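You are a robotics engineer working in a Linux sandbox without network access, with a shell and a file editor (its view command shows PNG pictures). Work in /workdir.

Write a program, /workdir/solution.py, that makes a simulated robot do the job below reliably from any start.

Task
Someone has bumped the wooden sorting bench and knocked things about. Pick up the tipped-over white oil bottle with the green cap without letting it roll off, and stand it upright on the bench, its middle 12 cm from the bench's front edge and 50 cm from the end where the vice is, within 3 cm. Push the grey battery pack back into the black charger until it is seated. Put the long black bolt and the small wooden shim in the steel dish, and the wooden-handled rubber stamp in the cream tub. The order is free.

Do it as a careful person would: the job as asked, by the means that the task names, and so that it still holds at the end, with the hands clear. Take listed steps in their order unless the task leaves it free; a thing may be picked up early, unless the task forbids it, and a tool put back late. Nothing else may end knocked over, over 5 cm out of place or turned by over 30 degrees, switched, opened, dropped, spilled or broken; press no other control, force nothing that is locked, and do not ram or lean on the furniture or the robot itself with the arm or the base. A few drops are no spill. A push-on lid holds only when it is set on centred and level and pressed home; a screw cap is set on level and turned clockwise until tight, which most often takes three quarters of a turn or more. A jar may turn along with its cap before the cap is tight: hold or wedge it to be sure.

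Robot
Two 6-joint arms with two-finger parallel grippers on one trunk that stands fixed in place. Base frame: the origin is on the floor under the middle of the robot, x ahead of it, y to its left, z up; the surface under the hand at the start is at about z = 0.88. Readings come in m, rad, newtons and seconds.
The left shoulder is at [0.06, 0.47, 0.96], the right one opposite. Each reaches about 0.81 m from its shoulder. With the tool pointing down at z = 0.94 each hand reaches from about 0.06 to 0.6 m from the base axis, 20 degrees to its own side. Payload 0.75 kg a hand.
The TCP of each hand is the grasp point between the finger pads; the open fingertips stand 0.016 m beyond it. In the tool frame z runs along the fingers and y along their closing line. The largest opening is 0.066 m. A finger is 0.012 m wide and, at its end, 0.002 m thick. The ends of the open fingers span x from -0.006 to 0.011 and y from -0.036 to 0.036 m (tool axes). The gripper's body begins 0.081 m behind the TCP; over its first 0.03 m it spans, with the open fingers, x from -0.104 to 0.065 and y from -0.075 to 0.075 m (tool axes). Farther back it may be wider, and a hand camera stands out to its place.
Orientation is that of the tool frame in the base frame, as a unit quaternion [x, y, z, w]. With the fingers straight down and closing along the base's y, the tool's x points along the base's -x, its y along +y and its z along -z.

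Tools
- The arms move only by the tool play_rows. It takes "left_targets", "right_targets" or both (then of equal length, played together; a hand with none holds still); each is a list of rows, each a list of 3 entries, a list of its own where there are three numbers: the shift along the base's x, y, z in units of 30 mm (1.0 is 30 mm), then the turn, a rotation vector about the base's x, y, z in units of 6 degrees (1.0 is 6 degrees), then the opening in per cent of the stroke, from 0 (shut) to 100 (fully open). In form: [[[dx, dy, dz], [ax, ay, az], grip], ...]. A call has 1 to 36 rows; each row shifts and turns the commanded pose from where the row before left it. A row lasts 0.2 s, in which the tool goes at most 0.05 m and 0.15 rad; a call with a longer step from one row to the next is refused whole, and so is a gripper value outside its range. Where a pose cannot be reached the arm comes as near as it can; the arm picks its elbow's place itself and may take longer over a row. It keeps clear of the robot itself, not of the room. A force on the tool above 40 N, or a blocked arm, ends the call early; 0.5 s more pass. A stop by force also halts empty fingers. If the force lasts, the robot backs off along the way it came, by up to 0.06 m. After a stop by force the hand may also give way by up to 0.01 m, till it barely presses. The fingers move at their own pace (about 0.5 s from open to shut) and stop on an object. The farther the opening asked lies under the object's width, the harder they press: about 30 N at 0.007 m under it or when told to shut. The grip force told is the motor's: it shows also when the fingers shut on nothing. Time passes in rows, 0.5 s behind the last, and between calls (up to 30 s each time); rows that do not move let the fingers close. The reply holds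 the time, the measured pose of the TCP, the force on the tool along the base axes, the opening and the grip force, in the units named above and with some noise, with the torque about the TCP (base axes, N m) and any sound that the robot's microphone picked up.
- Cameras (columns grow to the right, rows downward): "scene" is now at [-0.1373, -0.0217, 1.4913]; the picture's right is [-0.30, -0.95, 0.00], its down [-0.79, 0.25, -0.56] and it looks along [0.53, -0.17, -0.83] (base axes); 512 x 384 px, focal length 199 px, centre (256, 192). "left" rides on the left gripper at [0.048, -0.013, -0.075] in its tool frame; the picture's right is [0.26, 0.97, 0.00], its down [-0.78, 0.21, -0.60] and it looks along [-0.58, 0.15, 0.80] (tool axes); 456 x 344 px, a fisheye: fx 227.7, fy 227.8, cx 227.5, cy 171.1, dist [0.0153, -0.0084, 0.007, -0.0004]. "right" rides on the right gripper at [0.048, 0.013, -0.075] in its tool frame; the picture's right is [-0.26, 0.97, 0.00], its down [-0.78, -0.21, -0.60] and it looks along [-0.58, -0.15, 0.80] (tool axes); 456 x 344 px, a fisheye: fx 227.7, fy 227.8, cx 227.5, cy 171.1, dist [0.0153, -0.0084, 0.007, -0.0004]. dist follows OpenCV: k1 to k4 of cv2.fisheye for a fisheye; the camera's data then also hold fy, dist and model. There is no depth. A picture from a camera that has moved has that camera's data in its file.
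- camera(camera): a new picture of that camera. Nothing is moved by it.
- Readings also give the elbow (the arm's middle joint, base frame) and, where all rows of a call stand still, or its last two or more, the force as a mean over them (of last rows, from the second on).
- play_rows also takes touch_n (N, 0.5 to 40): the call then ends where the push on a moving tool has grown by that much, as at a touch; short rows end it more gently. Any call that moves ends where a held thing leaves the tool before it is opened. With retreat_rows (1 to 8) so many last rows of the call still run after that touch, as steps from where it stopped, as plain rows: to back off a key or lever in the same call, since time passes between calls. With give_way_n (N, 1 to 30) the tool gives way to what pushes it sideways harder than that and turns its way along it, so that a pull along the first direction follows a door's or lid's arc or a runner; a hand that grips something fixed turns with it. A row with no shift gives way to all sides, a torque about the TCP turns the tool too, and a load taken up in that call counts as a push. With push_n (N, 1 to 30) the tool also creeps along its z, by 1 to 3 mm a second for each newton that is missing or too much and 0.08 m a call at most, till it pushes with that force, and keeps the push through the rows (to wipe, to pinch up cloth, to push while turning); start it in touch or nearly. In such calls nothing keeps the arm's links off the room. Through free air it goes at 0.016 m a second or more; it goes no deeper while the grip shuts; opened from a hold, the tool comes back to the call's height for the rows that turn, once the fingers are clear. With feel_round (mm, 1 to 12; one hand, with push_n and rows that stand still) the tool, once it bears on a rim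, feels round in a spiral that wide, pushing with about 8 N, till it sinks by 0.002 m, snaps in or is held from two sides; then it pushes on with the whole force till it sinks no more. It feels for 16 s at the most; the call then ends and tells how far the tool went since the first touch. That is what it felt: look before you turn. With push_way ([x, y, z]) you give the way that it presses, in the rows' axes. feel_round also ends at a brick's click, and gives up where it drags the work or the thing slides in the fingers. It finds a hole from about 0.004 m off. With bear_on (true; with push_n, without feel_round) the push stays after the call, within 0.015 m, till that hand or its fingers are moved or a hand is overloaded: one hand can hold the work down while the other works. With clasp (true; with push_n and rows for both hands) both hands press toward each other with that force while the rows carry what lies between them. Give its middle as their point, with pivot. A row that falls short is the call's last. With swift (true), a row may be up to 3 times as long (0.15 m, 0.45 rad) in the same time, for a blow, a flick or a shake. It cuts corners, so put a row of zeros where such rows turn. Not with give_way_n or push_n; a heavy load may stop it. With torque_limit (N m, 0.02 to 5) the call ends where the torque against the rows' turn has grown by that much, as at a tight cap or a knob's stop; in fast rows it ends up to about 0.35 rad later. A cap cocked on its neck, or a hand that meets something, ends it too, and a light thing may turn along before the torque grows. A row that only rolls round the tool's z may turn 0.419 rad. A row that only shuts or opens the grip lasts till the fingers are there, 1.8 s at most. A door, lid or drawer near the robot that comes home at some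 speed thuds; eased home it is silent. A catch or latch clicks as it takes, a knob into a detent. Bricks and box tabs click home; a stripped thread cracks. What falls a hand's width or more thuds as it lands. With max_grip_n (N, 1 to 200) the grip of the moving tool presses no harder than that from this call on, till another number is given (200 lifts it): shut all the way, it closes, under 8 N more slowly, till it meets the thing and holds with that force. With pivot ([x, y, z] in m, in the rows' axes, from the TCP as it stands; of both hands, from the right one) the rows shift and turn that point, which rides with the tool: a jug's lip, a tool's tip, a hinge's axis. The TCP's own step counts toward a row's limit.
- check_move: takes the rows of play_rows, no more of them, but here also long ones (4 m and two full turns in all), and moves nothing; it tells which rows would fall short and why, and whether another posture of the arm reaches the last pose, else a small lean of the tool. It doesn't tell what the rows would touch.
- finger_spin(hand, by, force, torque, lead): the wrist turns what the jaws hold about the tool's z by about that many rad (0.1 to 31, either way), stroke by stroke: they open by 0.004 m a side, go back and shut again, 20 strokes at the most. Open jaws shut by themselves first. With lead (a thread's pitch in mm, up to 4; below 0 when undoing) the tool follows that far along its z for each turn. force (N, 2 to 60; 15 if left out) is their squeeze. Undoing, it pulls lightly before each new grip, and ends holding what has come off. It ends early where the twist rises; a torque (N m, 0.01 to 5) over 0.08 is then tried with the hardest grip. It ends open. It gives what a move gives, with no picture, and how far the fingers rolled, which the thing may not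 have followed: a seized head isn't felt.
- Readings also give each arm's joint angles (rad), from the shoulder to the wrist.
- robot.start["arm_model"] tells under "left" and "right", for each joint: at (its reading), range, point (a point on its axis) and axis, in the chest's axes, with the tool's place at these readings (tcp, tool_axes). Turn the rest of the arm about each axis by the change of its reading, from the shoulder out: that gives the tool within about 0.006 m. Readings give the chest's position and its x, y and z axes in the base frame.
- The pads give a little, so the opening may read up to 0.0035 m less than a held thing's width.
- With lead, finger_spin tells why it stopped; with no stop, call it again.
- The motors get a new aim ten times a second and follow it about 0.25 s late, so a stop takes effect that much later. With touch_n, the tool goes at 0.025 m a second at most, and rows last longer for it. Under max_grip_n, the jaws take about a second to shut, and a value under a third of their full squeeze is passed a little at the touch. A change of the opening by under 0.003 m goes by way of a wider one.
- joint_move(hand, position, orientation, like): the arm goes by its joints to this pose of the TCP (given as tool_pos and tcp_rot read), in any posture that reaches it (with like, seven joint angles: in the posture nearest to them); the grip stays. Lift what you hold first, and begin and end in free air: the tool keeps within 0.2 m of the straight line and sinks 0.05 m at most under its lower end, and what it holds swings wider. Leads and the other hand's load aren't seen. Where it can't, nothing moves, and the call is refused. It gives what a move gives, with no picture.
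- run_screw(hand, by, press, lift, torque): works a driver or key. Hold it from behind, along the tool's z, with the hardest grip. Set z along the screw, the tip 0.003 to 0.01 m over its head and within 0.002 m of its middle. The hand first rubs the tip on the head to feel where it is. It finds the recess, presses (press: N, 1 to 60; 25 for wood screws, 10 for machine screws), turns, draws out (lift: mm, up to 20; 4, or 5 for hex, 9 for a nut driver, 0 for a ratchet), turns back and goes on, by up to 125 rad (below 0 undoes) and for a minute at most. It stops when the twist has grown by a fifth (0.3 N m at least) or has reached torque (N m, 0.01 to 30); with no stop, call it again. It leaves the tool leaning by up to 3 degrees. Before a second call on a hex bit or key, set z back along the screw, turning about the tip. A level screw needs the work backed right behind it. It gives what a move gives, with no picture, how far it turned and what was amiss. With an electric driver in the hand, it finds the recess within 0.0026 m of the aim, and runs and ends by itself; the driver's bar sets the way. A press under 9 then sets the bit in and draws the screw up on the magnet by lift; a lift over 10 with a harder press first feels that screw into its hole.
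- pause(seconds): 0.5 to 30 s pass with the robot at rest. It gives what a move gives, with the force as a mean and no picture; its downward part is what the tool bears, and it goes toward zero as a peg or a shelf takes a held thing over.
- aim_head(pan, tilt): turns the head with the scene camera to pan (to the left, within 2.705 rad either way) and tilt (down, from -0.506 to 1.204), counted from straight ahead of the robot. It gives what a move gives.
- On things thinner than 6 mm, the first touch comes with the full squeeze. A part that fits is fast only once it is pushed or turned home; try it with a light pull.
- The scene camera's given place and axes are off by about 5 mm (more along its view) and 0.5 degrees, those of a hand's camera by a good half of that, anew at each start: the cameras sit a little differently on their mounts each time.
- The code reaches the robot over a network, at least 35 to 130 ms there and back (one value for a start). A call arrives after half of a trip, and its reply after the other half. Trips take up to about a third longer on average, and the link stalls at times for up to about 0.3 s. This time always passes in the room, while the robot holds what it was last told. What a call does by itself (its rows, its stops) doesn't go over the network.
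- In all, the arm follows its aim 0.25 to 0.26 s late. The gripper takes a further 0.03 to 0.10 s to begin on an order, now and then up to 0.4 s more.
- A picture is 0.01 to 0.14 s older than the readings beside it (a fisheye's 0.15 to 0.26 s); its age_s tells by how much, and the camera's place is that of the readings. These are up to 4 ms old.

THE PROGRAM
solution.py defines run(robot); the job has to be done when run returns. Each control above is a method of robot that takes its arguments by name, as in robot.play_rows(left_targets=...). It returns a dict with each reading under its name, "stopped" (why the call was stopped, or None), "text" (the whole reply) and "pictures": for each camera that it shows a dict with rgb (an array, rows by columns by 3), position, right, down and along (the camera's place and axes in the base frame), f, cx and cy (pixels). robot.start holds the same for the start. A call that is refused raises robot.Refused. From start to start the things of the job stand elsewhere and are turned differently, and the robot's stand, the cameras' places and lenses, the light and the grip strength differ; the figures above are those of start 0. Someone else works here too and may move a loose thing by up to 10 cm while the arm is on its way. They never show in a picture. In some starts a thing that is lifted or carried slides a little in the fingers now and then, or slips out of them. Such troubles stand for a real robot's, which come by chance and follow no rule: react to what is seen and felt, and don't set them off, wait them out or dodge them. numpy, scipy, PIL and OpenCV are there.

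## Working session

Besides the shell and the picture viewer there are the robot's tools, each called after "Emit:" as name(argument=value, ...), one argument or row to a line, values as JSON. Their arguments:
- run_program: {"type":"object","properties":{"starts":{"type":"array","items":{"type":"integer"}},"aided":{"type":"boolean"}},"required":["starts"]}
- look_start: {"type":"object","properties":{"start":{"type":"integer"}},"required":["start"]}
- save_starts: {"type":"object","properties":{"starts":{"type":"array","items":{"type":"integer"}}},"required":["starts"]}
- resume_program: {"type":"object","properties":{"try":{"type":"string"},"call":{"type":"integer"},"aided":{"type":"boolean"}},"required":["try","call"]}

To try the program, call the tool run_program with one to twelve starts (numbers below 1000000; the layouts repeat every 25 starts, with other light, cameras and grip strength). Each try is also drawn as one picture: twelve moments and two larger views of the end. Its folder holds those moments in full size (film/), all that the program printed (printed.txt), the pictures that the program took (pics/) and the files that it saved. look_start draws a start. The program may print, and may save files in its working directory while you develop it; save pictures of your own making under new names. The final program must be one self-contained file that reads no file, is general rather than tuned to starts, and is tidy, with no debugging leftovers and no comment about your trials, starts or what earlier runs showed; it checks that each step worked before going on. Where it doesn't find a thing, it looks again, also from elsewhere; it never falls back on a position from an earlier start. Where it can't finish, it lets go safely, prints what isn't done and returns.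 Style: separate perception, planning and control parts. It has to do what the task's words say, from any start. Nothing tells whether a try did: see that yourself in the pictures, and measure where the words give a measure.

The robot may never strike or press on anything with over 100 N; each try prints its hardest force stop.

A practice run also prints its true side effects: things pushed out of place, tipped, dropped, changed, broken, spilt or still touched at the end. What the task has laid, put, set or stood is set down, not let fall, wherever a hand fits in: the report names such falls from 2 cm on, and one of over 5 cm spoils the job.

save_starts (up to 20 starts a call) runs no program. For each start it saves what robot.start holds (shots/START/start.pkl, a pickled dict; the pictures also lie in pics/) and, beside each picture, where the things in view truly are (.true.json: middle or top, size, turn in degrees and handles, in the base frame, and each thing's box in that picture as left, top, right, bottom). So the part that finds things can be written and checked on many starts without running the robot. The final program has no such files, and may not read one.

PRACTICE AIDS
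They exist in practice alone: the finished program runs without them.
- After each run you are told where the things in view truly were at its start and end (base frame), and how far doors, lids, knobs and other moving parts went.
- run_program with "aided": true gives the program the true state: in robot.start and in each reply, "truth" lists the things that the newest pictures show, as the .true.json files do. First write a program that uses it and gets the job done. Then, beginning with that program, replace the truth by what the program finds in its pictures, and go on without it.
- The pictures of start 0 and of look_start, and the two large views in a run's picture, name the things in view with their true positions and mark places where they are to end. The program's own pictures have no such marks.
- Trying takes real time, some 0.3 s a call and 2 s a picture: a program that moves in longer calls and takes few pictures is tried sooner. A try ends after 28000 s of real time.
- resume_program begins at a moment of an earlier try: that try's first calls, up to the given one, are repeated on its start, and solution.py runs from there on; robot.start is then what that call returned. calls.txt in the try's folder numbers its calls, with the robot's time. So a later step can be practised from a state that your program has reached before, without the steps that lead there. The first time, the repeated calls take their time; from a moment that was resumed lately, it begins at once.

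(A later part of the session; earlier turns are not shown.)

```bash
cd /workdir; cat src/p6_job.py
```

```text
# ======================================================================================
# The job
# ======================================================================================

BENCH_MIDDLE = np.array([0.25, -0.5, 0])


def upright(world, name):
    """Whether a box is on its base, if perhaps propped up by its cord."""
    return world.poses[name][Z, Z] > 0.8


class Task:
    """Bringing one thing to where it belongs; target names the thing that takes it, if there is one."""

    LOOKS_AT_TARGET, MAY_RELAY = 2, True

    def __init__(self, text, name, target=None):
        self.text, self.name, self.target = text, name, target
        self.tries = 0

    def ready(self, world):
        return all(name in world.poses for name in (self.name, self.target) if name)

    def complete(self, world):
        return self.ready(world) and self.done(world)

    def perform(self, worker, arm, plan):
        worker.pick(arm, plan)
        worker.set_down(arm, self.goals, self.target)


class PutIn(Task):
    def goals(self, world):
        return goals_inside(world, self.name, self.target)

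    def done(self, world):
        return world.holds(self.target, self.name)


class Stand(Task):
    SPOT = np.array([0.12, -0.50, 0])

    def goals(self, world):
        return goals_standing(world, self.name, apply(world.bench, self.SPOT))

    def done(self, world):
        off = world.middle(self.name) - apply(world.bench, self.SPOT)
        return world.poses[self.name][Z, Z] > 0.99 and length(off[:2]) < 0.023


class Roll(Task):
    """Rolling the charger over, which was found lying on its side at place.

    It is never lifted: its cord would twist it in the fingers, and the battery's latch does not bear its weight.
    It settles by itself, so it is sought afresh.
    """

    MAY_RELAY = False

    def __init__(self, text, name, place):
        super().__init__(text, name)
        self.place = place

    def perform(self, worker, arm, plan):
        worker.roll(arm, plan)
        worker.seek_afresh(self.name)


class SetRight(Roll):
    def goals(self, world):
        return goals_righted(world, self.name, self.place)

    def done(self, world):
        return upright(world, self.name)


class LayBack(Roll):
    def goals(self, world):
        return goals_laid_back(world, self.name, self.place)

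    def done(self, world):
        offs = [difference(world.poses[self.name] @ point, self.place @ point) for point in pose(p=[0 * UP, 0.024 * UP])]
        return all(length(off[:3]) < 0.04 and length(off[3:]) < 0.42 for off in offs)


class Seat(Task):
    LOOKS_AT_TARGET = 3
    snapped = False

    def ready(self, world):
        return super().ready(world) and upright(world, self.target)

    def goals(self, world):
        return goals_seated(world, self.name, self.target)

    def perform(self, worker, arm, plan):
        self.snapped = False
        worker.pick(arm, plan)
        self.snapped = worker.seat(arm, self.goals, self.target)

    def done(self, world):
        """The pictures must show it seated; once the latch has been heard, they need not be so exact."""
        place = inverse(world.poses[self.target]) @ world.poses[self.name]
        aside, above = (10 * MM, 6 * MM) if self.snapped else (5 * MM, 2.5 * MM)
        return place[Z, Z] > 0.97 and length(place[:2, 3] - SEAT[:2]) < aside and place[Z, 3] < SEAT[Z] + above


class Agenda:
    """The tasks of the job. A charger that is found on its side is set on its base for the battery, and then laid back."""

    def __init__(self):
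        self.seat, self.righting = Seat('the battery seated in the charger', 'battery', 'charger'), None
        self.tasks = [PutIn('the bolt in the dish', 'bolt', 'dish'), PutIn('the shim in the dish', 'shim', 'dish'),
                      PutIn('the stamp in the tub', 'stamp', 'tub'), self.seat,
                      Stand('the bottle upright at its place', 'bottle')]

    def things(self):
        return list(dict.fromkeys(name for task in self.tasks for name in (task.name, task.target) if name))

    def revise(self, tracker):
        world = tracker.world
        if self.righting is None and 'charger' in world.poses and not upright(world, 'charger'):
            self.righting = SetRight('the charger on its base', 'charger', world.poses['charger'])
            self.tasks.append(self.righting)
        if self.righting and self.seat.complete(world):
            tracker.join('loaded charger', 'charger', 'battery')
            self.tasks = [task for task in self.tasks if task not in (self.seat, self.righting)]
            self.tasks.append(LayBack('the charger laid back as it was found', 'loaded charger', self.righting.place))


class Worker:
    """Looks, plans and moves, step by step, and checks each step before the next."""

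    GOOD_PLAN, MOST_TRIES, MOST_STEPS = 4.5, 8, 45

    def __init__(self, robot):
        self.robot, self.rng = robot, np.random.default_rng(1)
        self.arms = {side: Arm(robot, side) for side in ('left', 'right')}
        self.kinematics = [arm.kin for arm in self.arms.values()]
        self.calibration = Calibration(self.kinematics)
        self.world = self.tracker = None

    # Moving about

    def floor(self):
        """How high to keep over the bench: missing things may stand anywhere."""
        return max([MODELS[name].tallest for name in self.world.lost], default=0.0)

    def travel(self, arm, q, floor=0.0):
        path, room = route(self.world, arm.kin, arm.q, q, arm.gap, arm.load, max(floor, self.floor()))
        if room < 3 * MM:
            raise Setback('there is no free way')
        arm.correction = np.zeros(6)
        arm.follow(path, 0.022 if arm.held else 0.035)

    def rise(self, arm, height, way=UP):
        arm.follow(raised(arm.kin, arm.q, np.linspace(0, height, 6)[1:], way))

    def descend(self, arm, goal, short, way=UP):
        """From above a pose of the tool, come down until it is a little short of it."""
        height = max((arm.tool - goal)[:3, 3] @ way, short)
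        path = raised(arm.kin, arm.posture(goal), np.linspace(height, short, 6), way)
        arm.follow(path, 0.01)

    def park(self, arm):
        rest = arm.kin.joints(pose(attitude(0.9 * arm.kin.sign, 0), [0.2, 0.66 * arm.kin.sign, 1.16]))
        if np.abs(arm.q - rest).max() > 0.2:
            if self.world:
                self.travel(arm, rest, 0.13)
            else:
                arm.follow(np.linspace(arm.q, rest, 20), 0.04)

    def employ(self, side):
        """An arm to work with; the other one gets out of the way."""
        self.park(self.arms['left' if side == 'right' else 'right'])
        return self.arms[side]

    # Looking

    def look(self, arm, focus=None):
        view = arm.picture()
        if arm.held:
            arm.held = fit_held(arm.held, view, self.world.bodies())
            view.hide(arm.load)
        self.calibration.register(view)
        arm.correction = difference(view.tool, arm.kin.tool(arm.q))
        self.tracker.watch(view, focus)
        return view

    def tour(self, arm, postures, floor, look):
        """Pictures from those of the postures that the arm gets to."""
        views = []
        for q in postures:
            try:
                self.travel(arm, q, floor)
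                views.append(look(arm))
            except Setback as setback:
                self.check_hold(arm)
                print(f'A look is left out: {setback}.')
        return views

    def sweep(self, look):
        """Pictures of the whole bench with both hands."""
        views = []
        for side, count in (('left', 9), ('right', 11)):
            arm = self.employ(side)
            arm.set_opening(MAX_GAP)
            views += self.tour(arm, survey_postures(self.world, arm, count, self.rng), 0.12, look)
        return views

    def survey(self, names):
        """Find the bench, calibrate the arms and find the things."""
        for arm in self.arms.values():
            self.park(arm)
        for pan, tilt in ((-0.05, 0.8), (0.15, 0.9), (-0.25, 0.7)):
            self.robot.aim_head(pan=pan, tilt=tilt)
            rough = rough_bench(self.robot.camera(camera='scene')['pictures']['scene'])
            if rough is not None:
                break
        else:
            raise Setback('the bench is not in sight')
        self.world, views = World(rough), []
        for _ in range(3):
            views += self.sweep(Arm.picture)
            bench = measure_bench(views, rough) if self.calibration.solve(views) > 0.6 else None
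            if bench is not None:
                break
        else:
            raise Setback('the edges of the bench cannot be measured')
        self.world = World(bench)
        self.world.lost = dict.fromkeys(names, apply(bench, BENCH_MIDDLE))
        self.tracker = Tracker(self.world)
        self.tracker.search(views)

    def nearest_arm(self, point):
        busy = [arm for arm in self.arms.values() if arm.held]
        return busy[0] if busy else self.employ(min(self.kinematics, key=lambda kin: length(kin.shoulder - point)).side)

    def seek(self):
        """Find what is missing: first round where it was, then, with free hands, on the whole bench."""
        for name in list(self.world.lost):
            if name in self.world.lost:
                around = self.world.lost[name] * [1, 1, 0] + BENCH_Z * UP
                arm = self.nearest_arm(around)
                if not arm.held:
                    arm.set_opening(MAX_GAP)
                postures = lookouts(self.world, arm, around + disc(0.1, 0.033), name, 4, self.floor(), self.rng)
                views = self.tour(arm, postures, 0.0, self.look)
                if views:
                    self.tracker.search(views, around)
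        if any(arm.held for arm in self.arms.values()):
            return
        for _ in range(2):
            if self.world.lost:
                self.tracker.search(self.sweep(self.look))
        self.world.lost.clear()

    def seek_afresh(self, name):
        self.tracker.lose(name, self.world.middle(name))
        self.seek()

    def look_at(self, arm, name, count, focus=None):
        """Pictures of a thing from close by and from several sides."""
        points = apply(self.world.poses[name], thinned(MODELS[name].hull, 0.025))
        postures = lookouts(self.world, arm, points, name, count, 0.03, self.rng)
        return self.tour(arm, postures, 0.03, lambda arm: self.look(arm, focus))

    def inspect(self, arm, name, count=2):
        """Measure a thing with an empty hand's camera."""
        arm.set_opening(MAX_GAP)
        views = self.look_at(arm, name, count)
        if views and name in self.world.poses:
            self.tracker.confirm(name, views)
        self.check_world()

    def check_world(self):
        if self.world.lost:
            raise Setback('the ' + ' and the '.join(self.world.lost) + ' is not where it was')

    def check_hold(self, arm):
        if arm.held and arm.gap < 0.3 * arm.held.width:
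            name = arm.held.name
            self.tracker.lose(name, apply(arm.tool, arm.load.mean(0)))
            arm.held = None
            raise Setback(f'the {name} is no longer between the fingers')

    # Handling

    def grip(self, arm, plan):
        name, planned = plan.held.name, self.world.poses[plan.held.name]

        def grasp():
            self.look(arm, name)
            self.check_world()
            if MODELS[name].apart(planned, self.world.poses[name]) > 5 * MM:
                raise Setback(f'the {name} has moved')
            return self.world.poses[name] @ inverse(plan.held.place)

        arm.set_opening(plan.opening)
        self.travel(arm, raised(arm.kin, arm.kin.joints(planned @ inverse(plan.held.place)), HOVER))
        self.descend(arm, grasp(), 4 * MM)
        goal = grasp()
        arm.settle(shifted(goal, 3 * MM * UP), tolerance=1.5 * MM)
        arm.step_to(goal, contact=True)
        arm.set_opening(0.0)
        if not max(plan.held.width - 5 * MM, MM) < arm.gap < plan.held.width + 3 * MM:
            gap = arm.gap
            arm.set_opening(plan.opening)
            raise Setback(f'the fingers shut to {gap / MM:.0f} mm on the {name}')
        off = difference(inverse(arm.tool) @ self.world.poses[name], plan.held.place)
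        arm.held = replace(plan.held, place=nudged(plan.held.place, off * [1, 0, 1, 0, 0, 0]))
        self.tracker.forget(name)

    def pick(self, arm, plan):
        self.grip(arm, plan)
        self.rise(arm, 0.022)
        self.look(arm)

    def roll(self, arm, plan):
        """Take a thing to its goal without lifting it off the bench."""
        self.grip(arm, plan)
        try:
            held = arm.held
            path = arm.posture(rolling(held.name, arm.tool @ held.place, plan.goal) @ inverse(held.place))
            if arm.kin.freedom(path).min() < -0.08 or self.world.room(arm.kin, path, arm.gap).min() < -Gripper.BODY_MARGIN:
                raise Setback(f'there is no room to roll the {held.name}')
            arm.follow(path, 0.006, contact=True)
        finally:
            self.release(arm, HOVER)

    def carry(self, arm, make_goals, target):
        """Bring the held thing over the best of its goals as the pictures now show them; returns goals and pose."""
        near, target_shown = None, target is None
        for _ in range(10):
            self.check_hold(arm)
            self.seek()
            if target and target not in self.world.poses:
                raise Setback(f'the {target} is not found')
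            goals = make_goals(self.world)
            plan = plan_release(self.world, arm.kin, arm.held, goals, near=near)
            if plan is None:
                raise Setback(f'there is no way to put the {arm.held.name} there')
            near = arm.kin.joints(plan.goal @ inverse(arm.held.place))
            above = raised(arm.kin, near, goals.rise, goals.way(plan.goal))
            off = difference(arm.kin.tool(above), arm.tool)
            if length(off[:3]) < 0.008 and length(off[3:]) < 0.08:
                return goals, plan.goal
            self.travel(arm, above)
            known = self.world.poses.get(target)
            self.look(arm, target)
            if not target_shown and self.world.poses.get(target, 0) is known:
                self.look_at(arm, target, 1, target)
            target_shown = True
        raise Setback('the hand does not come to rest over the place')

    def release(self, arm, height, way=UP):
        self.check_hold(arm)
        held, arm.held = arm.held, None
        self.tracker.note(held.name, arm.tool @ held.place)
        arm.set_opening(max(held.width, arm.gap) + RELEASE_MARGIN)
        if abs(arm.tool[Z, Y]) > 0.7:  # one finger is under the thing
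            self.rise(arm, 0.04, -arm.tool[:3, Z])
        self.rise(arm, max(height, HOVER), way)

    def set_down(self, arm, make_goals, target=None):
        for _ in range(3):
            goals, place = self.carry(arm, make_goals, target)
            held, goal, way = arm.held, place @ inverse(arm.held.place), goals.way(place)
            self.descend(arm, goal, 4 * MM, way)
            if not target:
                self.look(arm)
            if MODELS[held.name].apart(held.place, arm.held.place) < 4 * MM:
                break
            self.rise(arm, goals.rise, way)
        else:
            raise Setback(f'the {held.name} keeps shifting in the fingers')
        arm.settle(shifted(goal, 3 * MM * UP), tolerance=2 * MM)
        arm.step_to(shifted(goal, -MM * UP), contact=True)
        self.release(arm, goals.rise, way)
        if not target:
            self.tracker.note(held.name, place)

    def enter_socket(self, arm, charger, seat):
        """Try the held thing's foot on the socket, each time at the likeliest place left, until it goes in."""
        offsets = disc(7 * MM, 0.5 * MM)
        chances = np.exp(-length(offsets) / (2 * MM))
        for _ in range(6):
            self.look(arm, charger)
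            self.check_world()
            self.check_hold(arm)
            if apply(inverse(arm.held.place), Gripper.PAD)[Z] > 2 * MODELS[arm.held.name].half[Z] + MM:
                raise Setback(f'the {arm.held.name} has slid to the fingertips')
            socket, foot = self.world.poses[charger] @ seat, arm.held.place[:3, 3]

            def over(height):
                return socket @ pose(p=offsets[np.argmax(chances)] + (SOCKET_DEPTH + height) * UP) @ inverse(arm.held.place)

            arm.settle(over(4 * MM), foot, 0.7 * MM)
            arm.step_to(over(-2 * MM), foot, contact=True)
            touched = apply(inverse(socket) @ arm.tool, foot)
            for depth in (7 * MM, 12 * MM):
                arm.step_to(over(-depth), foot, contact=True)
            landed = apply(inverse(socket) @ arm.tool, foot)
            if landed[Z] < SOCKET_DEPTH - 6 * MM:
                return socket @ pose(p=landed * [1, 1, 0]) @ inverse(arm.held.place)
            arm.follow([arm.posture(over(7 * MM))], 0.005)
            for tried in (touched, landed):
                chances *= 1 - 0.55 * np.exp(-(length(offsets - tried * [1, 1, 0]) / (1.4 * MM)) ** 2)
        raise Setback('the socket is not felt where it is seen')

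    def push_home(self, arm, goal, way):
        """Push on past a goal, harder each time, until something snaps; returns whether it did."""
        snaps = arm.snaps
        for beyond in (-7, 4, 12, 20, 30):
            arm.follow([arm.posture(shifted(goal, -beyond * MM * way))], 0.006, contact=True)
            if beyond > 0 and arm.snaps > snaps:
                break
        arm.relax()
        return arm.snaps > snaps

    def seat(self, arm, make_goals, charger):
        """Put the held thing into the socket and let go; returns whether it was heard to snap in."""
        for last in (False, False, True):
            goals, place = self.carry(arm, make_goals, charger)
            way = goals.way(place)
            self.descend(arm, place @ inverse(arm.held.place), SOCKET_DEPTH + 7 * MM, way)
            goal = self.enter_socket(arm, charger, inverse(self.world.poses[charger]) @ place)
            snapped = self.push_home(arm, goal, way)
            height = max((arm.tool - goal)[:3, 3] @ way, 0)
            if snapped or last and height < 3 * MM:
                self.release(arm, HOVER, way)
                return snapped
            self.rise(arm, goals.rise - height, way)
        raise Setback(f'the {arm.held.name} does not snap in')

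    # Choosing and doing the tasks

    def plan(self, task):
        """The best way to do a task, and whether it only leads to a spot from which to take the thing up again."""
        goals = task.goals(self.world)
        if not len(goals.costs):
            return None, False
        direct = plan_transfer(self.world, self.kinematics, task.name, goals)
        if direct and direct.cost < self.GOOD_PLAN or not task.MAY_RELAY:
            return direct, False
        relay = plan_relay(self.world, self.kinematics, task.name, goals, direct.cost - 2 if direct else np.inf, self.rng)
        return relay or direct, relay is not None

    def choose(self, tasks):
        """The first task with a good plan, or else the one with the best."""
        best = None, None, None
        for task in tasks:
            plan, relay = self.plan(task)
            if plan and (best[1] is None or plan.cost < best[1].cost):
                best = task, plan, relay
            if plan and (plan.cost < self.GOOD_PLAN or tight_only(self.world, plan)):
                return task, plan, relay
        return best

    def attempt(self, task, plan, relay):
        arm = self.employ(plan.kin.side)
        if task.target and not relay:
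            self.inspect(arm, task.target, task.LOOKS_AT_TARGET)
        self.inspect(arm, task.name)
        if task.done(self.world):
            return
        plan, relay = self.plan(task)
        if plan is None:
            raise Setback('no grasp leads there')
        arm = self.employ(plan.kin.side)
        if relay:
            self.pick(arm, plan)
            self.set_down(arm, lambda world: goals_near(world, task.name, plan.goal))
        else:
            task.perform(self, arm, plan)
            if task.name in self.world.poses:
                self.inspect(arm, task.name)

    def lift_clear(self, arm):
        low = BENCH_Z + 0.11 - arm.tool[Z, 3]
        if low > 0.01:
            self.rise(arm, min(low, HOVER))

    def put_aside(self, arm):
        """Set what is held on a free spot; failing that, lower it onto what lies below and let go."""
        name, here = arm.held.name, arm.tool[:3, 3]
        try:
            self.set_down(arm, lambda world: goals_free(world, name, here))
        except Setback:
            self.check_hold(arm)
            if arm.held:
                path = raised(arm.kin, arm.q, np.arange(0, -0.3, -3 * MM))
                free = self.world.room(arm.kin, np.nan_to_num(path), arm.gap, arm.load) > 0
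                arm.follow(path[:max(np.argmin(free & (arm.kin.freedom(path) > -0.08)), 1)], contact=True)
                self.release(arm, HOVER)

    def free_hands(self):
        """Lift the hands clear and put down what they hold."""
        for arm in self.arms.values():
            for _ in range(3):
                try:
                    self.check_hold(arm)
                    self.lift_clear(arm)
                    if arm.held:
                        self.put_aside(arm)
                    break
                except Setback as setback:
                    print(f'While freeing the {arm.side} hand: {setback}.')

    def step(self, agenda):
        """Find what is missing and make one attempt at a task; returns whether there was one to make."""
        if any(arm.held for arm in self.arms.values()):
            raise Setback('a hand is not free yet')
        self.seek()
        agenda.revise(self.tracker)
        left = [task for task in agenda.tasks if task.ready(self.world) and not task.done(self.world)]
        task, plan, relay = self.choose([task for task in left if task.tries < self.MOST_TRIES])
        if task:
            task.tries += 1
            self.attempt(task, plan, relay)
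        return task is not None

    def work(self, agenda):
        self.survey(agenda.things())
        last_looks = 1
        for _ in range(self.MOST_STEPS):
            try:
                if not self.step(agenda):
                    unseen = [name for name in agenda.things() if name not in self.world.poses]
                    if not (unseen and last_looks):
                        return
                    last_looks -= 1
                    self.world.lost = dict.fromkeys(unseen, apply(self.world.bench, BENCH_MIDDLE))
            except Setback as setback:
                print(f'Starting the step afresh: {setback}.')
                self.free_hands()

    def withdraw(self):
        self.free_hands()
        for arm in self.arms.values():
            try:
                self.park(arm)
            except Setback as setback:
                print(f'The {arm.side} hand stays where it is: {setback}.')


def run(robot):
    worker, agenda = Worker(robot), Agenda()
    try:
        worker.work(agenda)
    except Exception as trouble:
        print(f'Stopped early: {trouble!r}.')
    worker.withdraw()
    for task in agenda.tasks:
        if not (worker.world and task.complete(worker.world)):
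            print(f'Not done: {task.text}.')
```

```bash
cd /workdir; cat src/p4b_grasps.py
```

```text
OPEN_MARGIN, RELEASE_MARGIN = 22 * MM, 12 * MM
HOVER, MOST_LEAN = 0.06, 1.05
YAWS, TILTS = np.radians(np.arange(0, 360, 15)), np.radians(np.arange(-55, 56, 5))
CONTAINER_FLOOR, LONGEST_FALL = 3 * MM, 26 * MM


@dataclass
class Pinch:
    """Where the pads may close on a thing, in mm.

    points are in the thing's frame, the best one first. The fingers close along its axis, or any way across its z
    if that is None, and that line may slope by lean. The fingertips stay at least tips above the bench.
    With sidelong, the hand's camera should see the held thing from the side rather than along its z.
    """
    points: list
    axis: int | None
    width: float
    lean: float = 0.12
    tips: float = 3.0
    sidelong: bool = False


PINCHES = {
    'bottle': [Pinch([(0, 0, z) for z in (54, 46, 62, 70)], None, 45.6, lean=0.27)],
    'stamp': [Pinch([(0, 0, 60)], None, 31)],
    'shim': [Pinch([(x, y, z) for x in (0, -15, 15, -30, 30, -44, 44)], axis, width)
             for axis, width, y, z in ((Y, 11.8, 0, 9.8), (Z, 19.6, 0, 9.8))],
    'bolt': [Pinch([(0, 0, z) for z in (24, 15, 33, 42)], X, 5.4, lean=0.3, tips=0.0)],
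    'battery': [Pinch([(0, 0, 44)], axis, width, sidelong=True) for axis, width in ((X, 51), (Y, 45.8))],
    'charger': [Pinch([(x, y, 23.6) for y in (0, 14, -14)], Z, 47.5, lean=0.8) for x in (29, -29)],
    'loaded charger': [Pinch([(x, y, 23.6)], Z, 47.5, lean=0.8) for x in (29, -29) for y in (-20, -34, 53)]
                      + [Pinch([SEAT / MM + (0, 0, 44)], X, 51, lean=0.6)],
}


@dataclass
class Held:
    """A thing between the fingers: its pose in the tool frame and its width there."""
    name: str
    place: np.ndarray
    width: float

    @property
    def points(self):
        return apply(self.place, MODELS[self.name].points)


@dataclass
class Goals:
    """Poses that a thing may be left in and their costs.

    It comes from rise away, from above or else along an axis given in its own frame, and ends over a floor.
    The last part of that way, entry long, has to be kept exactly. The fingers may lean by most_lean.
    """
    poses: np.ndarray
    costs: np.ndarray
    rise: float
    floor: float = 0.0
    axis: np.ndarray | None = None
    entry: float = 0.0
    most_lean: float = MOST_LEAN

    def way(self, place):
        return UP if self.axis is None else place[..., :3, :3] @ self.axis

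    def approach(self, world, kin, q, gap, held, place):
        """The cost of the last part of the way to one of the goals, at which the arm has the posture q."""
        return passage(world, kin, straight(kin, q, self.rise, self.way(place)), gap, held.points)


@dataclass
class RolledGoals(Goals):
    """Goals to which a thing is rolled from its start, in touch with the bench."""
    start: np.ndarray | None = None

    def approach(self, world, kin, q, gap, held, place):
        return passage(world, kin, kin.joints(rolling(held.name, place, self.start) @ inverse(held.place)), gap)


@dataclass
class Plan:
    """An arm, the hold that it takes with fingers that come in at some opening, and the pose that the thing is to get."""
    cost: float
    kin: Kinematics
    held: Held
    goal: np.ndarray
    opening: float = MAX_GAP


def tightness(room):
    """The cost of having little free space."""
    return np.where(room > -2 * MM, (np.maximum(9 * MM - room, 0) / (3.5 * MM)) ** 2, np.inf)


def strain(kin, tools, most_lean=MOST_LEAN):
    """Postures for tool poses, and what each costs: for leaning, nearing a limit, stretching and twisting."""
    q = kin.joints(tools)
    freedom, lean = kin.freedom(q), np.arccos(np.clip(-tools[..., Z, Z], -1, 1))
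    cost = 0.8 * lean ** 2 + (np.maximum(0.15 - freedom, 0) / 0.12) ** 2 + (np.maximum(1 - q[..., 2], 0) / 0.27) ** 3
    cost += np.maximum(np.abs(q[..., 3]) - 1.6, 0) / 0.25
    return q, np.where((freedom > 0) & (lean < most_lean), cost, np.inf)


def straight(kin, q, rise=HOVER, way=UP):
    return raised(kin, q, np.array([0, 0.2, 0.45, 0.7, 1]) * rise, way)


def passage(world, kin, path, gap, load=None):
    """The cost of the fingers' way to a path's first posture, and of their load's where it has less room than there."""
    if kin.freedom(path).min() < -0.04:
        return np.inf
    cost = tightness(world.room(kin, path, gap, floor=-FAR).min())
    if load is not None:
        room = np.minimum(world.distance(apply(kin.tool(path), load)).min(1), 5 * MM)
        cost += ((room[0] - room.min()) / (2.5 * MM)) ** 2 * (room[0] > 0)
    return cost


def grasps(place, pinch):
    """Tool poses for a pinch on a thing that lies at place, and what each costs for being off the best point."""
    R, points = place[:3, :3], np.array(pinch.points) * MM
    ways = (R @ turn(Z, YAWS))[..., X] if pinch.axis is None else R[:, pinch.axis] * [[1], [-1]]
    ways = ways[np.abs(ways[:, Z]) < pinch.lean]
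    i, j, tilt = grid(np.arange(len(ways)), np.arange(len(points)), TILTS)
    down = unit(ways[i] * ways[i, Z:] - UP)
    along = down * np.cos(tilt)[:, None] + np.cross(ways[i], down) * np.sin(tilt)[:, None]
    axes = np.stack([np.cross(ways[i], along), ways[i], along], -1)
    tools = pose(axes, apply(place, points[j]) - axes @ Gripper.PAD)
    lift = np.maximum(BENCH_Z + pinch.tips * MM - Gripper.lowest(tools, pinch.width * MM + OPEN_MARGIN), 0)
    costs = (length(points[j] - points[0]) / 0.045) ** 2 + 6 * ways[i, Z] ** 2 + (lift / 0.015) ** 2
    if pinch.sidelong:
        costs += 2.5 * np.clip((np.abs(axes @ Gripper.SIGHT @ R[:, Z]) - 0.7) / 0.15, 0, 1)
    return shifted(tools, lift[:, None] * UP), costs


def endings(kin, holds, width, goals):
    """Postures and costs, without regard to obstacles, for each hold and each goal."""
    tools = goals.poses @ inverse(holds)[..., None, :, :]
    q, costs = strain(kin, tools, goals.most_lean)
    if goals.entry:
        costs = np.maximum(costs, strain(kin, shifted(tools, goals.entry * goals.way(goals.poses)), goals.most_lean)[1])
    clear = Gripper.lowest(tools, width + RELEASE_MARGIN) > BENCH_Z + goals.floor - 2 * MM
    return q, np.where(clear, costs + goals.costs, np.inf)


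def plan_release(world, kin, held, goals, bound=np.inf, near=None):
    """The cheapest way to leave a held thing at one of the goals, at a cost under the bound; near prefers a posture."""
    q, costs = endings(kin, held.place, held.width, goals)
    if near is not None:
        costs = costs + np.nan_to_num(np.minimum(6 * length(q - near), 1 + 0.1 * length(q - near)))
    order = np.argsort(costs)[:min(600, (costs < bound).sum())]
    gap, best = held.width + RELEASE_MARGIN, None
    for batch in np.array_split(order, len(order) // 60 + 1):
        if not len(batch) or costs[batch[0]] >= bound:
            break
        rough = costs[batch] + tightness(world.room(kin, q[batch], gap, floor=-FAR, stride=5))
        for i, least in sorted(zip(batch, rough), key=lambda pair: pair[1])[:8]:
            if least >= bound:
                break
            cost = costs[i] + goals.approach(world, kin, q[i], gap, held, goals.poses[i])
            if cost < bound:
                best, bound = Plan(cost, kin, held, goals.poses[i]), cost - 0.1
    return best


def options(kin, name, place, goals):
    """Every (least cost, cost at the grasp, posture, hold) that the arm can reach at both ends, cheapest first."""
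    some = np.argsort(goals.costs + np.random.default_rng(0).exponential(1.0, len(goals.costs)))[:500]
    sparse, found = replace(goals, poses=goals.poses[some], costs=goals.costs[some]), []
    for pinch in PINCHES[name]:
        tools, costs = grasps(place, pinch)
        q, effort = strain(kin, tools)
        keep = np.isfinite(effort)
        q, costs, holds = q[keep], (costs + effort)[keep], inverse(tools[keep]) @ place
        ends = endings(kin, holds, pinch.width * MM, sparse)[1].min(1, initial=np.inf)
        found += [(costs[i] + ends[i], costs[i], q[i], Held(name, holds[i], pinch.width * MM))
                  for i in np.flatnonzero(np.isfinite(ends))]
    return sorted(found, key=lambda option: option[0])


def plan_transfer(world, arms, name, goals, bound=np.inf):
    """The cheapest way for one of the arms to take a thing to one of the goals, or None."""
    best, emptied = None, world.changed(name, None)
    for kin in arms:
        tried = 0
        for least, cost, q, held in options(kin, name, world.poses[name], goals):
            if least >= bound or tried == 40:
                break
            openings = np.minimum(held.width + np.array([OPEN_MARGIN, RELEASE_MARGIN]), MAX_GAP)
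            tight, opening = min((passage(world, kin, straight(kin, q), gap), gap) for gap in openings)
            if least + tight < bound:
                tried += 1
                plan = plan_release(emptied, kin, held, goals, bound - cost - tight)
                if plan:
                    best = replace(plan, cost=plan.cost + cost + tight, opening=opening)
                    bound = best.cost - 0.1
    return best


def spots(world, name, rests, centres, costs, wanted, floor=0.0, drops=(0,), pitches=(0,)):
    """Goals for setting a thing down over any of the centres, in any turn, with the wanted room beside it.

    It may be let go from the given drops (mm), and with one end raised by the given pitches (degrees).
    """
    model, found = MODELS[name], []
    i, yaw, drop = grid(np.arange(len(centres)), YAWS, np.array(drops) * MM)
    places = pose(turn(Z, yaw), np.c_[centres[i, :2], BENCH_Z + floor + drop])
    for rest, pitch in itertools.product(rests, np.radians(pitches)):
        pitched = model.resting(turn(np.argmin(np.abs(rest[:2, :3]) @ model.half), pitch) @ rest[:3, :3])
        fall = drop + (apply(pitched, model.middle) - apply(rest, model.middle))[Z]
        poses = (places @ pitched)[fall < LONGEST_FALL]
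        room = world.distance(apply(poses, thinned(model.points, 8 * MM)), [name]).min(1)
        cost = (costs[i] + fall / 0.012 + np.maximum(fall - 0.016, 0) / 0.002)[fall < LONGEST_FALL]
        found.append((poses[room > 0.5 * MM], (cost + 3 * np.maximum(1 - room / wanted, 0) ** 2)[room > 0.5 * MM]))
    return Goals(*map(np.concatenate, zip(*found)), 0.03, floor)


def disc(radius, spacing):
    """Level offsets on a grid, within a radius."""
    steps = np.arange(-(radius // spacing), radius // spacing + 1) * spacing
    offsets = np.c_[(*grid(steps, steps), np.zeros(len(steps) ** 2))]
    return offsets[length(offsets) <= radius + 1e-9]


def goals_inside(world, name, container):
    model, vessel = MODELS[name], MODELS[container]
    radius = max(vessel.half[:2].min() - model.half.max() - 0.008, 0.005)
    offsets = disc(radius, max(radius / 3.2, 0.004))
    goals = spots(world, name, model.rests if model.slender else model.rests[:1], world.middle(container) + offsets,
                  0.3 * (length(offsets) / radius) ** 2, 0.004, CONTAINER_FLOOR, (0, 4, 9, 15, 21),
                  np.array([0, -1, 1, -2, 2]) * 0.4 / model.half.max() if model.slender else (0,))
    return replace(goals, rise=2 * vessel.half[Z] + 0.017)


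def goals_standing(world, name, point):
    offsets = disc(0.02, 0.005)
    return spots(world, name, MODELS[name].rests[:1], point + offsets, (length(offsets) / 0.008) ** 2, 0.012)


def goals_seated(world, name, charger):
    poses = world.poses[charger] @ pose(turn(Z, np.array([0, np.pi])), SEAT)
    return Goals(poses, np.zeros(2), SOCKET_DEPTH + 0.02, axis=UP, entry=SOCKET_DEPTH, most_lean=1.3)


def goals_leaning(world, name, place, rest, radius, most_turn, leans):
    """Goals from which the charger settles into a rest, near where it lay on its side: leaning on an edge of its base."""
    box, offsets = MODELS['charger'], disc(1.6 * radius, radius / 7)
    start, world = world.poses[name], world.changed(name, None)
    level = spots(world, 'charger', [rest], apply(place, box.middle) + offsets, 4 * (length(offsets) / radius) ** 2, 0.008)
    turned = np.arccos(np.clip(level.poses[:, :3, Y] @ place[:3, Y], -1, 1)) / most_turn
    side, leans = np.sign(place[Z, X]), np.radians(leans)
    edge = pose(p=[-side * box.half[X], 0, 0])
    poses = level.poses[turned < 1, None] @ edge @ pose(turn(Y, -side * leans)) @ inverse(edge)
    costs = (level.costs + 4 * turned ** 2)[turned < 1, None] + 3 * np.abs(leans - leans[0])
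    clear = world.distance(apply(poses, thinned(MODELS[name].points, 8 * MM))).min(-1) > 3 * MM
    return RolledGoals(poses[clear], costs[clear], 0.0, most_lean=1.42, start=start)


def goals_righted(world, name, place):
    return goals_leaning(world, name, place, MODELS['charger'].rests[0], 0.06, 0.7, [30, 36, 42])


def goals_laid_back(world, name, place):
    rest = MODELS['charger'].resting(place[:3, :3])
    return goals_leaning(world, name, place, rest, 0.032, 0.4, [0, -7, -14, -21, -27])


def rolling(name, start, end):
    """Poses on the way from one to another that keep a thing in touch with the bench."""
    model, shares = MODELS[name], np.linspace(0, 1, 13)[:, None]
    centred = pose(p=model.middle)
    poses = nudged(start @ centred, shares * difference(end @ centred, start @ centred)) @ inverse(centred)
    low = apply(poses, model.hull)[..., Z].min(-1, keepdims=True)
    return shifted(poses, (low[0] + shares * (low[-1] - low[0]) - low) * UP)


def goals_free(world, name, point):
    """Goals on the open bench, cheaper near a point."""
    centres = apply(world.bench, np.c_[(*grid(np.arange(0.08, 0.42, 0.035), np.arange(-0.8, -0.24, 0.04), [0.0]),)])
    rests = MODELS[name].rests
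    return spots(world, name, rests[:1] if name == 'bottle' else rests, centres, length((centres - point)[:, :2]) / 0.2,
                 0.035)


def plan_relay(world, arms, name, goals, bound, rng):
    """A transfer to a spot on the bench from which a second one reaches the goals; its cost is that of both."""
    free = goals_free(world, name, (world.middle(name) + goals.poses[0, :3, 3]) / 2)
    ranked = []
    for i in np.argsort(free.costs + rng.exponential(1.5, len(free.costs)))[:60]:
        stop = replace(free, poses=free.poses[[i]], costs=free.costs[[i]])
        least = min([option[0] for kin in arms for option in options(kin, name, world.poses[name], stop)], default=np.inf)
        if least < bound:
            least += min([option[0] for kin in arms for option in options(kin, name, free.poses[i], goals)], default=np.inf)
        ranked.append((least, stop))
    best = None
    for least, stop in sorted(ranked, key=lambda pair: pair[0])[:8]:
        first = plan_transfer(world, arms, name, stop, bound) if least < bound else None
        second = first and plan_transfer(world.changed(name, stop.poses[0]), arms, name, goals, bound - first.cost)
        if second:
            best = replace(first, cost=first.cost + second.cost)
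            bound = best.cost - 0.3
    return best


def goals_near(world, name, place):
    """Goals at and close beside a resting pose."""
    offsets = disc(0.04, 0.02)
    rest = MODELS[name].resting(place[:3, :3])
    goals = spots(world, name, [rest], apply(place, MODELS[name].middle) + offsets, length(offsets) / 0.02, 0.03)
    return replace(goals, costs=goals.costs + 4 * length(difference(goals.poses, place)[:, 3:]))


def tight_only(world, plan):
    """Whether a plan's grasp has room enough, so that clearing other things away would not make it better."""
    q = plan.kin.joints(world.poses[plan.held.name] @ inverse(plan.held.place))
    return plan.cost < 10 and passage(world, plan.kin, straight(plan.kin, q), plan.opening) < 1
```

```bash
cd /workdir; cat src/p5_control.py src/p4a_paths.py src/p3c_track.py
```

```text
# ======================================================================================
# Control
# ======================================================================================


class Setback(Exception):
    """A step cannot go on as planned; the message tells what was seen or felt."""


class Arm:
    """Moves one arm along paths of joint readings, works its fingers and takes its pictures.

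    Friction leaves each joint a dead band round its aim, and weight shifts that band. The arm leads each joint by
    half the band in the way that it is to turn, takes the lead back on arrival and learns the rest from the readings.
    """

    ROW_SHIFT, ROW_TURN, ROWS_PER_CALL = 0.03, np.radians(6), 36
    STRETCHED = 0.8

    def __init__(self, robot, side):
        self.robot, self.side = robot, side
        self.kin = Kinematics(side, robot.start)
        self.lens = Camera(robot.start['pictures'][side], np.eye(4))
        self.wood_rgb = WOOD_RGB
        self.opening, self.held = MAX_GAP, None
        self.correction, self.snaps = np.zeros(6), 0
        self._note(robot.start)
        self.aim, self.aim_known = self.q.copy(), np.ones(6, bool)

    def _note(self, reply):
        self.reply = reply
        self.q = self.kin.read(reply)
        self.gap = max(reply[self.side + '_finger_gap'], 0.0)
        self.snaps += any(line.startswith('heard') and ('snap' in line or 'click' in line) for line in reply['text'].splitlines())

    @property
    def tool(self):
        """Where the tool is, by the readings and the latest picture."""
        return nudged(self.kin.tool(self.q), self.correction)

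    @property
    def load(self):
        return self.held and self.held.points

    def posture(self, goal):
        return self.kin.joints(nudged(goal, -self.correction), LONGEST_REACH)

    def _aim_for(self, q, lead):
        """The aim that leaves the joints at q; lead is 1 for one that turns up, -1 down and 0 for one at rest."""
        elbow, wrist, tool = self.kin.links(q)
        out, forearm, lever = length((wrist + tool[:3, 3])[:2] / 2), unit(wrist - elbow), np.cross(UP, tool[:3, Z])
        sag = [0, 3.19 * out - 0.12, 0.37, 0.51 * lever @ forearm, 0.31 * lever @ unit(np.cross(forearm, tool[:3, Z])), 0]
        return q + np.radians(lead * [0.14, 0.32 + 1.6 * out, 0.49, 0.13, 0.21, 0.24] - sag)

    def play(self, steps):
        """Play steps of the commanded pose; returns why the robot stopped, or None."""
        grip = float(np.clip(100 * self.opening / MAX_GAP, 0, 100))
        rows = [[(s[:3] / self.ROW_SHIFT).tolist(), (s[3:] / self.ROW_TURN).tolist(), grip] for s in steps]
        for i in range(0, len(rows), self.ROWS_PER_CALL):
            try:
                self._note(self.robot.play_rows(**{self.side + '_targets': rows[i:i + self.ROWS_PER_CALL]}))
                trouble = self.reply['stopped']
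            except self.robot.Refused as refusal:
                trouble = str(refusal)
            if trouble:
                self.aim, self.aim_known = self.q.copy(), np.zeros(6, bool)
                return trouble
        return None

    def _timed(self, path, pace):
        """The path cut into rows that start and end gently and go at most pace each."""
        places = self.kin.nominal(path)
        steps = difference(places[1:], places[:-1])
        cost = np.max([length(steps[:, :3]), 0.3 * length(steps[:, 3:]), 0.4 * np.abs(np.diff(path[:, 2]))], 0)
        way = np.r_[0, np.cumsum(cost + 1e-9)]
        count = int(way[-1] / pace) + 1
        speed = np.r_[1, np.full(count, 2), 1] if count > 1 else np.ones(1)
        marks = np.r_[0, np.cumsum(speed)] / speed.sum() * way[-1]
        return np.stack([np.interp(marks, way, joint) for joint in path.T], -1)

    def _drive(self, path, pace):
        """Play a path once; returns why the robot stopped, or None, and the joints' leads at the end."""
        path = self._timed(np.vstack([self.q, path]), pace)
        lead, aims = np.zeros(6), [self.aim]
        for a, b in zip(path, path[1:]):
            lead = np.clip(lead + (b - a) / 0.001, -1, 1)
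            aim = self._aim_for(b, lead)
            step = difference(self.kin.nominal(aim), self.kin.nominal(aims[-1]))
            parts = int(max(length(step[:3]) / 0.045, length(step[3:]) / 0.135)) + 1
            aims += list(np.linspace(aims[-1], aim, parts + 1)[1:])
        self.aim = self._aim_for(path[-1], np.zeros(6))
        places = self.kin.nominal(np.array(aims + aims[-1:] * 2 + [self.aim]))
        return self.play(difference(places[1:], places[:-1])), lead

    def follow(self, path, pace=0.012, contact=False):
        """Go along a path of joint readings. With contact the arm is expected to be held up on the way.

        In a nearly straight arm the shoulder's friction alone reads as a force that stops it, so there it goes on.
        """
        path, start = np.asarray(path), self.q
        if not np.isfinite(path).all():
            raise Setback('the arm cannot reach there')
        for _ in range(4):
            stopped, lead = self._drive(path, pace)
            if not stopped or 'force on the tool' not in stopped or self.q[2] > self.STRETCHED:
                break
            path = path[min(np.argmin(length(path - self.q)) + 1, len(path) - 1):]
        if stopped:
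            raise Setback('the arm stopped: ' + stopped)
        if not contact:
            miss, driven = self.q - path[-1], np.abs(lead) > 0.99
            trust = np.where(self.aim_known & (np.abs(miss) < 0.015), 0.5, 1.0)
            self.aim = self.aim + miss * trust * driven
            self.aim_known |= driven & (np.ptp(np.vstack([start, path]), axis=0) > 0.03)

    def step_to(self, goal, point=Gripper.PAD, contact=False):
        """One small move to a pose, minding a point of the tool most.

        The shoulder sticks hardest, so the other joints do it wherever that leans the tool only a little.
        """
        offset, weights = pose(p=point), np.array([1 / 0.3 / MM] * 3 + [1 / 0.01] * 3)
        miss = difference(goal @ offset, self.tool @ offset)
        here = self.kin.tool(self.q) @ offset
        slope = difference(self.kin.tool(self.q + 1e-5 * np.eye(6)) @ offset, here).T / 1e-5
        step = np.linalg.lstsq(slope * weights[:, None] * [1, 0, 1, 1, 1, 1], miss * weights, rcond=1e-6)[0]
        goal_q = self.q + step if length(miss[3:] - slope[3:] @ step) < 0.02 else self.posture(goal)
        if not self.kin.freedom(goal_q) > -0.08:
            raise Setback('the arm cannot reach there')
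        self.follow([goal_q], contact=contact)

    def settle(self, goal, point=Gripper.PAD, tolerance=1.0 * MM, tries=4):
        """Close in on a nearby pose until a point of the tool is within the tolerance."""
        for _ in range(tries):
            miss = difference(goal @ pose(p=point), self.tool @ pose(p=point))
            if length(miss[:3]) < tolerance and length(miss[3:]) < 0.025:
                return
            self.step_to(goal, point)

    def relax(self):
        """Stop pushing, and stay where the arm is."""
        self.follow([self.q], contact=True)

    def set_opening(self, opening):
        opening = min(opening, MAX_GAP)
        if abs(opening - self.opening) > MM:
            self.opening = opening
            self.play(np.zeros((1, 6)))

    def picture(self):
        picture = self.robot.camera(camera=self.side)['pictures'][self.side]
        view = View(picture, self.kin, self.q, self.gap, self.wood_rgb)
        self.wood_rgb = 0.7 * self.wood_rgb + 0.3 * view.wood_rgb
        return view
# ======================================================================================
# Planning
# ======================================================================================

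EASY_REACH, LONGEST_REACH = 0.58, 0.603


def raised(kin, q, heights, way=UP):
    """The postures with the tool lifted by the given heights, and drawn in where the arm would have to stretch."""
    reach = np.maximum(length(kin.links(q + kin.error[:6])[1]), EASY_REACH)
    return kin.joints(shifted(kin.tool(q), np.asarray(heights)[..., None] * way), reach)


def route(world, kin, start, end, gap, load=None, floor=0.0, margin=0.02):
    """A path that rises, crosses just high enough to keep the margin, and sinks; and its least free space."""
    count = int(np.clip(np.abs(end - start).max() / 0.05, 3, 48))
    line, heights = np.linspace(start, end, count), np.r_[np.arange(0, 0.1, 0.0125), np.arange(0.1, 0.27, 0.025)]
    need, best = np.zeros(count), np.full(count, -1.0)
    for height in heights:
        tight = np.flatnonzero(best < margin)
        if len(tight):
            q = raised(kin, line[tight], height)
            room = np.where(kin.freedom(q) > -0.08, world.room(kin, np.nan_to_num(q), gap, load, floor, 3), -1)
            better = room > best[tight] + 0.001
            need[tight[better]], best[tight[better]] = height, room[better]
    need = np.maximum(need, np.maximum(np.r_[need[1:], 0], np.r_[0, need[:-1]]))
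    need = np.minimum(np.maximum.accumulate(need), np.maximum.accumulate(need[::-1])[::-1])
    path = np.vstack([raised(kin, start, np.linspace(0, need[0], 5)[1:-1]), raised(kin, line, need),
                      raised(kin, end, np.linspace(need[-1], 0, 5)[1:-1]), end])
    if np.isnan(path).any() or kin.freedom(path).min() < min(-0.08, kin.freedom(start)):
        return line, -1.0
    return path, world.room(kin, path[3:-4], gap, load, floor).min()


def seen_share(world, arm, q, points, without):
    """For each posture, the share of the points that the hand's camera would show."""
    eyes, clear = arm.kin.camera(q), clear_pixels(arm.lens, arm.kin.lens(), arm.gap, arm.load)
    inside = sample(clear, arm.lens.pixels(apply(inverse(eyes), points))) > 0
    ways = unit(eyes[:, None, :3, 3] - points)
    sight = points[:, None] + ways[:, :, None] * np.arange(0.01, 0.14, 0.012)[:, None]
    return (inside & (world.distance(sight, without, 0.0).min(-1) > 0)).mean(1)


def lookouts(world, arm, points, name, count, floor, rng):
    """Postures from which the hand's camera sees the points of a thing well, each from another side."""
    kin, middle = arm.kin, points.mean(0)
    nearest = 0.11 + 0.8 * length(points - middle).max()
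    heading, tilt, roll, ahead, far = rng.uniform([-1.3, -0.4, -0.5, 0.05, nearest], [1.3, 0.9, 0.5, 0.45, nearest + 0.17],
                                                  (2500, 5)).T
    R = attitude(kin.bearing(middle) + heading, tilt, roll)
    sight = far[:, None] * unit(np.c_[-ahead, 0.15 * ahead * kin.sign, np.ones(len(far))])
    q = kin.joints(pose(R, middle - (R @ (kin.lens()[:3, 3] + sight)[..., None])[..., 0]))
    q = q[(kin.ease(q) > 0.05) & (q[:, 2] > 0.8)]
    q = q[kin.tool(q)[:, Z, 3] > BENCH_Z + floor + 0.03][:300]
    q = q[world.room(kin, q, arm.gap, arm.load, floor, 3) > 0.022] if len(q) else q
    if not len(q):
        return []
    eyes = kin.camera(q)[:, :3, 3] - middle
    value = seen_share(world, arm, q, points, [name]) ** 2 / length(eyes) * np.minimum(1, unit(eyes)[:, Z] / 0.7)
    chosen = [arm.q]
    for _ in range(count):
        best = np.argmax(value * np.exp(-0.1 * np.abs(q - chosen[-1]).max(1)))
        chosen.append(q[best])
        value = value * (1 - 0.9 * np.exp(-(length(unit(eyes) - unit(eyes[best])) / 0.5) ** 2))
    return chosen[1:]


def survey_postures(world, arm, count, rng):
    """Postures high over one arm's half of the bench that show it and its edges, and that calibrate the arm."""
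    kin, bench = arm.kin, world.bench
    first, last = (-0.62, -0.05) if kin.side == 'left' else (-0.95, -0.35)
    spots = apply(bench, rng.uniform([-0.02, first, 0.18], [0.28, last, 0.25], (1500, 3)))
    heading, tilt, roll = rng.uniform([-1.3, -0.6, -0.25], [1.3, 0.6, 0.25], (len(spots), 3)).T
    q = kin.joints(pose(attitude(kin.bearing(spots) + heading, tilt, roll), spots))
    q = q[(kin.ease(q) > 0.08) & (q[:, 2] > 0.75)][:400]
    q = q[world.room(kin, q, MAX_GAP, floor=0.12, stride=3) > 0.025]
    eyes = kin.camera(q)
    clear = clear_pixels(arm.lens, kin.lens(), MAX_GAP)

    def quality(x, y, z=0.0):
        local = apply(inverse(eyes), apply(bench, np.stack(np.broadcast_arrays(x, y, z), -1)))
        far = length(local)
        return sample(clear, arm.lens.pixels(local)) * np.minimum(1, (0.3 / far) ** 2) * (far < 0.55)

    inside = apply(inverse(bench), eyes[:, :3, 3])
    along, across = np.arange(first, min(last, -0.24), 0.04), np.arange(0.2, 0.44, 0.03)
    top = quality(*grid(np.arange(0.02, 0.48, 0.04), np.arange(first - 0.06, min(last + 0.1, -0.12), 0.04)), 0.02)
    front = np.minimum(quality(-0.03, along), quality(0.06, along)) * (inside[:, [X]] > 0.07)
    end = np.minimum(quality(across, -0.04), quality(across, 0.05)) * (inside[:, [Y]] < -0.04)
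    seen = np.c_[top, front, end]
    worth = np.concatenate([np.full(part.shape[1], share / part.shape[1])
                            for part, share in ((top, 1.0), (front, 0.15), (end, 0.15))])
    slopes = np.stack([difference(kin.camera(q, kin.error + 1e-3 * e), eyes) for e in np.diag(kin.ERROR_SPREAD)], -1)
    slopes = slopes / 1e-3 / Calibration.PLAY[:, None]
    gains = np.swapaxes(slopes, 1, 2) @ slopes
    known, novel, chosen = np.eye(18), np.ones(len(q)), []
    for _ in range(count):
        learnt = np.linalg.slogdet(known + gains)[1] - np.linalg.slogdet(known)[1]
        best = np.argmax((seen @ worth + 0.02 * learnt) * novel)
        chosen.append(q[best])
        worth, known = worth * (1 - 0.45 * seen[best]), known + gains[best]
        novel[length(inside - inside[best]) < 0.05] *= 0.5
    return sorted(chosen, key=lambda posture: -kin.sign * posture[0])
def stiffness_of(*spreads):
    """For refine: how far a thing may be expected to lie from a pose, along x, y and z and about them."""
    return np.diag(1 / np.array(spreads) ** 2)


LEVEL = stiffness_of(0.02, 0.02, 1e-4, 1e-3, 1e-3, 0.4)
LOOSE = stiffness_of(0.02, 0.02, 0.008, 0.25, 0.25, 0.4)
STEADY = stiffness_of(0.0005, 0.0004, 0.0005, 0.005, 0.005, 0.005)
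SLIDING = stiffness_of(0.003, 0.0004, 0.003, 0.005, 0.005, 0.005)
SWINGING = stiffness_of(0.002, 0.0004, 0.002, 0.005, 0.1, 0.005)


def fit_held(held, view, others):
    """A held thing as a picture shows it if it has clearly slid or swung between the pads; otherwise as it was."""
    model, tool = MODELS[held.name], view.tool
    axes, down = np.kron(np.eye(2), tool[:3, :3]), unit(-tool[Z, :3] * [1, 0, 1])
    guesses = [(0, 0, STEADY)] + [(slide, 0, SLIDING) for slide in (0, 0.005, 0.01, 0.016)]
    guesses += [(slide, swing, SWINGING) for slide in (0, 0.008) for swing in (-0.25, 0, 0.25)]
    found = []
    for slide, swing, stiffness in guesses:
        seed = tool @ pose(turn(Y, swing), slide * down) @ held.place
        score, place = fitted(model, [seed], [view], others, axes @ stiffness @ axes.T, reaches=(5, 3, 2, 1.5))
        if place is not None:
            move = difference(inverse(tool) @ place @ inverse(held.place), np.eye(4))
            doubt = 6 * length(move[:3]) + (0.3 if model.slender else 1.0) * length(move[3:])
            found.append((score - doubt - 0.03 * (stiffness is not STEADY), score, place))
    _, score, place = max(found, key=lambda fit: fit[0], default=(0, 0, None))
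    if score > Tracker.LIKELY and model.apart(place, tool @ held.place) > 2.5 * MM:
        return replace(held, place=inverse(tool) @ place)
    return held


class Tracker:
    """Keeps the world's poses in step with the pictures, and notes what has gone missing.

    A thing that lies in another one is stowed: it is taken to move with its holder.
    """

    SURE, LIKELY, DOUBTFUL = 0.42, 0.34, 0.25
    WHOLE_BENCH = (0.0, -0.95), (0.48, -0.15)

    def __init__(self, world):
        self.world = world
        self.stowed, self.last_seen, self.false_alarms = {}, {}, Counter()

    def note(self, name, place):
        world = self.world
        self.forget(name)
        world.poses[name] = self.last_seen[name] = place
        for other, (holder, relative) in self.stowed.items():
            if holder == name:
                world.poses[other] = place @ relative
        for holder in HOLDERS:
            if name not in HOLDERS and holder in world.poses and world.holds(holder, name):
                self.stowed[name] = holder, inverse(world.poses[holder]) @ place

    def forget(self, name):
        for table in (self.world.poses, self.world.lost, self.stowed):
            table.pop(name, None)

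    def lose(self, name, middle):
        self.forget(name)
        self.world.lost[name] = middle

    def join(self, whole, base, part):
        """From now on, take two things as one."""
        place = self.world.poses[base]
        self.forget(base), self.forget(part)
        self.note(whole, place)

    def search(self, views, around=None):
        """Seek the missing things, the large ones first: round a point, or on the whole bench."""
        world = self.world
        low, high = self.WHOLE_BENCH if around is None else apply(inverse(world.bench), around)[:2] + [[-0.15], [0.15]]
        search = Search(views, world.bench, np.maximum(low, [0, -1.1]), np.minimum(high, [0.52, 0]))
        for name in sorted(world.lost, key=lambda name: -MODELS[name].half.prod()):
            model = MODELS[name]

            def free(place):
                return (world.distance(apply(place, model.points)) < 3 * MM).mean() < 0.25

            seeds = search.seeds(model, 8, free) + ([self.last_seen[name]] if name in self.last_seen else [])
            for stiffness in (model.unrest, LOOSE):
                score, place = identified(model, seeds, views, world.bodies(), stiffness, free)
                if score > self.SURE:
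                    self.false_alarms[name] += name in self.last_seen and model.apart(place, self.last_seen[name]) < 6 * MM
                    self.note(name, place)
                    break

    def confirm(self, name, views):
        """Refit a thing to views from several sides; if they, or the last of them, don't bear it out, it is missing."""
        model, others, known = MODELS[name], self.world.bodies([name]), self.world.poses[name]
        if name in self.stowed:
            steps = np.vstack([np.zeros(6), np.eye(6)[:2] * 0.012, np.eye(6)[:3] * -0.012])
            score, place = identified(model, [nudged(known, step) for step in steps], views, others, LOOSE)
        else:
            score, place = identified(model, [known], views, others, model.unrest)
        if score > (self.LIKELY if name in self.stowed else self.SURE) and not self._absent(name, place, views[-1]):
            self.note(name, place)
        else:
            self.lose(name, self.world.middle(name))

    def watch(self, view, focus=None):
        """Refit the thing in focus to one view, and any other that it shows out of place."""
        for name in [name for name in self.world.poses if name not in self.stowed or name == focus]:
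            model, others, known = MODELS[name], self.world.bodies([name]), self.world.poses[name]
            if name == focus or self._absent(name, known, view):
                score, place = fitted(model, [known], [view], others, LEVEL, reaches=(8, 5, 3, 2, 1.5))
                if score > self.SURE:
                    self.note(name, place)
                elif score < self.DOUBTFUL and self._absent(name, known, view):
                    self.lose(name, self.world.middle(name))

    def _absent(self, name, place, view):
        """Whether a view that should show a thing well does not; each false alarm makes this slower to say so."""
        model, others = MODELS[name], self.world.bodies([name])
        steep = unit(view.position - apply(place, model.middle))[Z] > 0.35
        return steep and sight_value(model, place, view, others) > 0.3 and \
            agreement(model, place, [view], others) < self.DOUBTFUL * 0.6 ** self.false_alarms[name]
```

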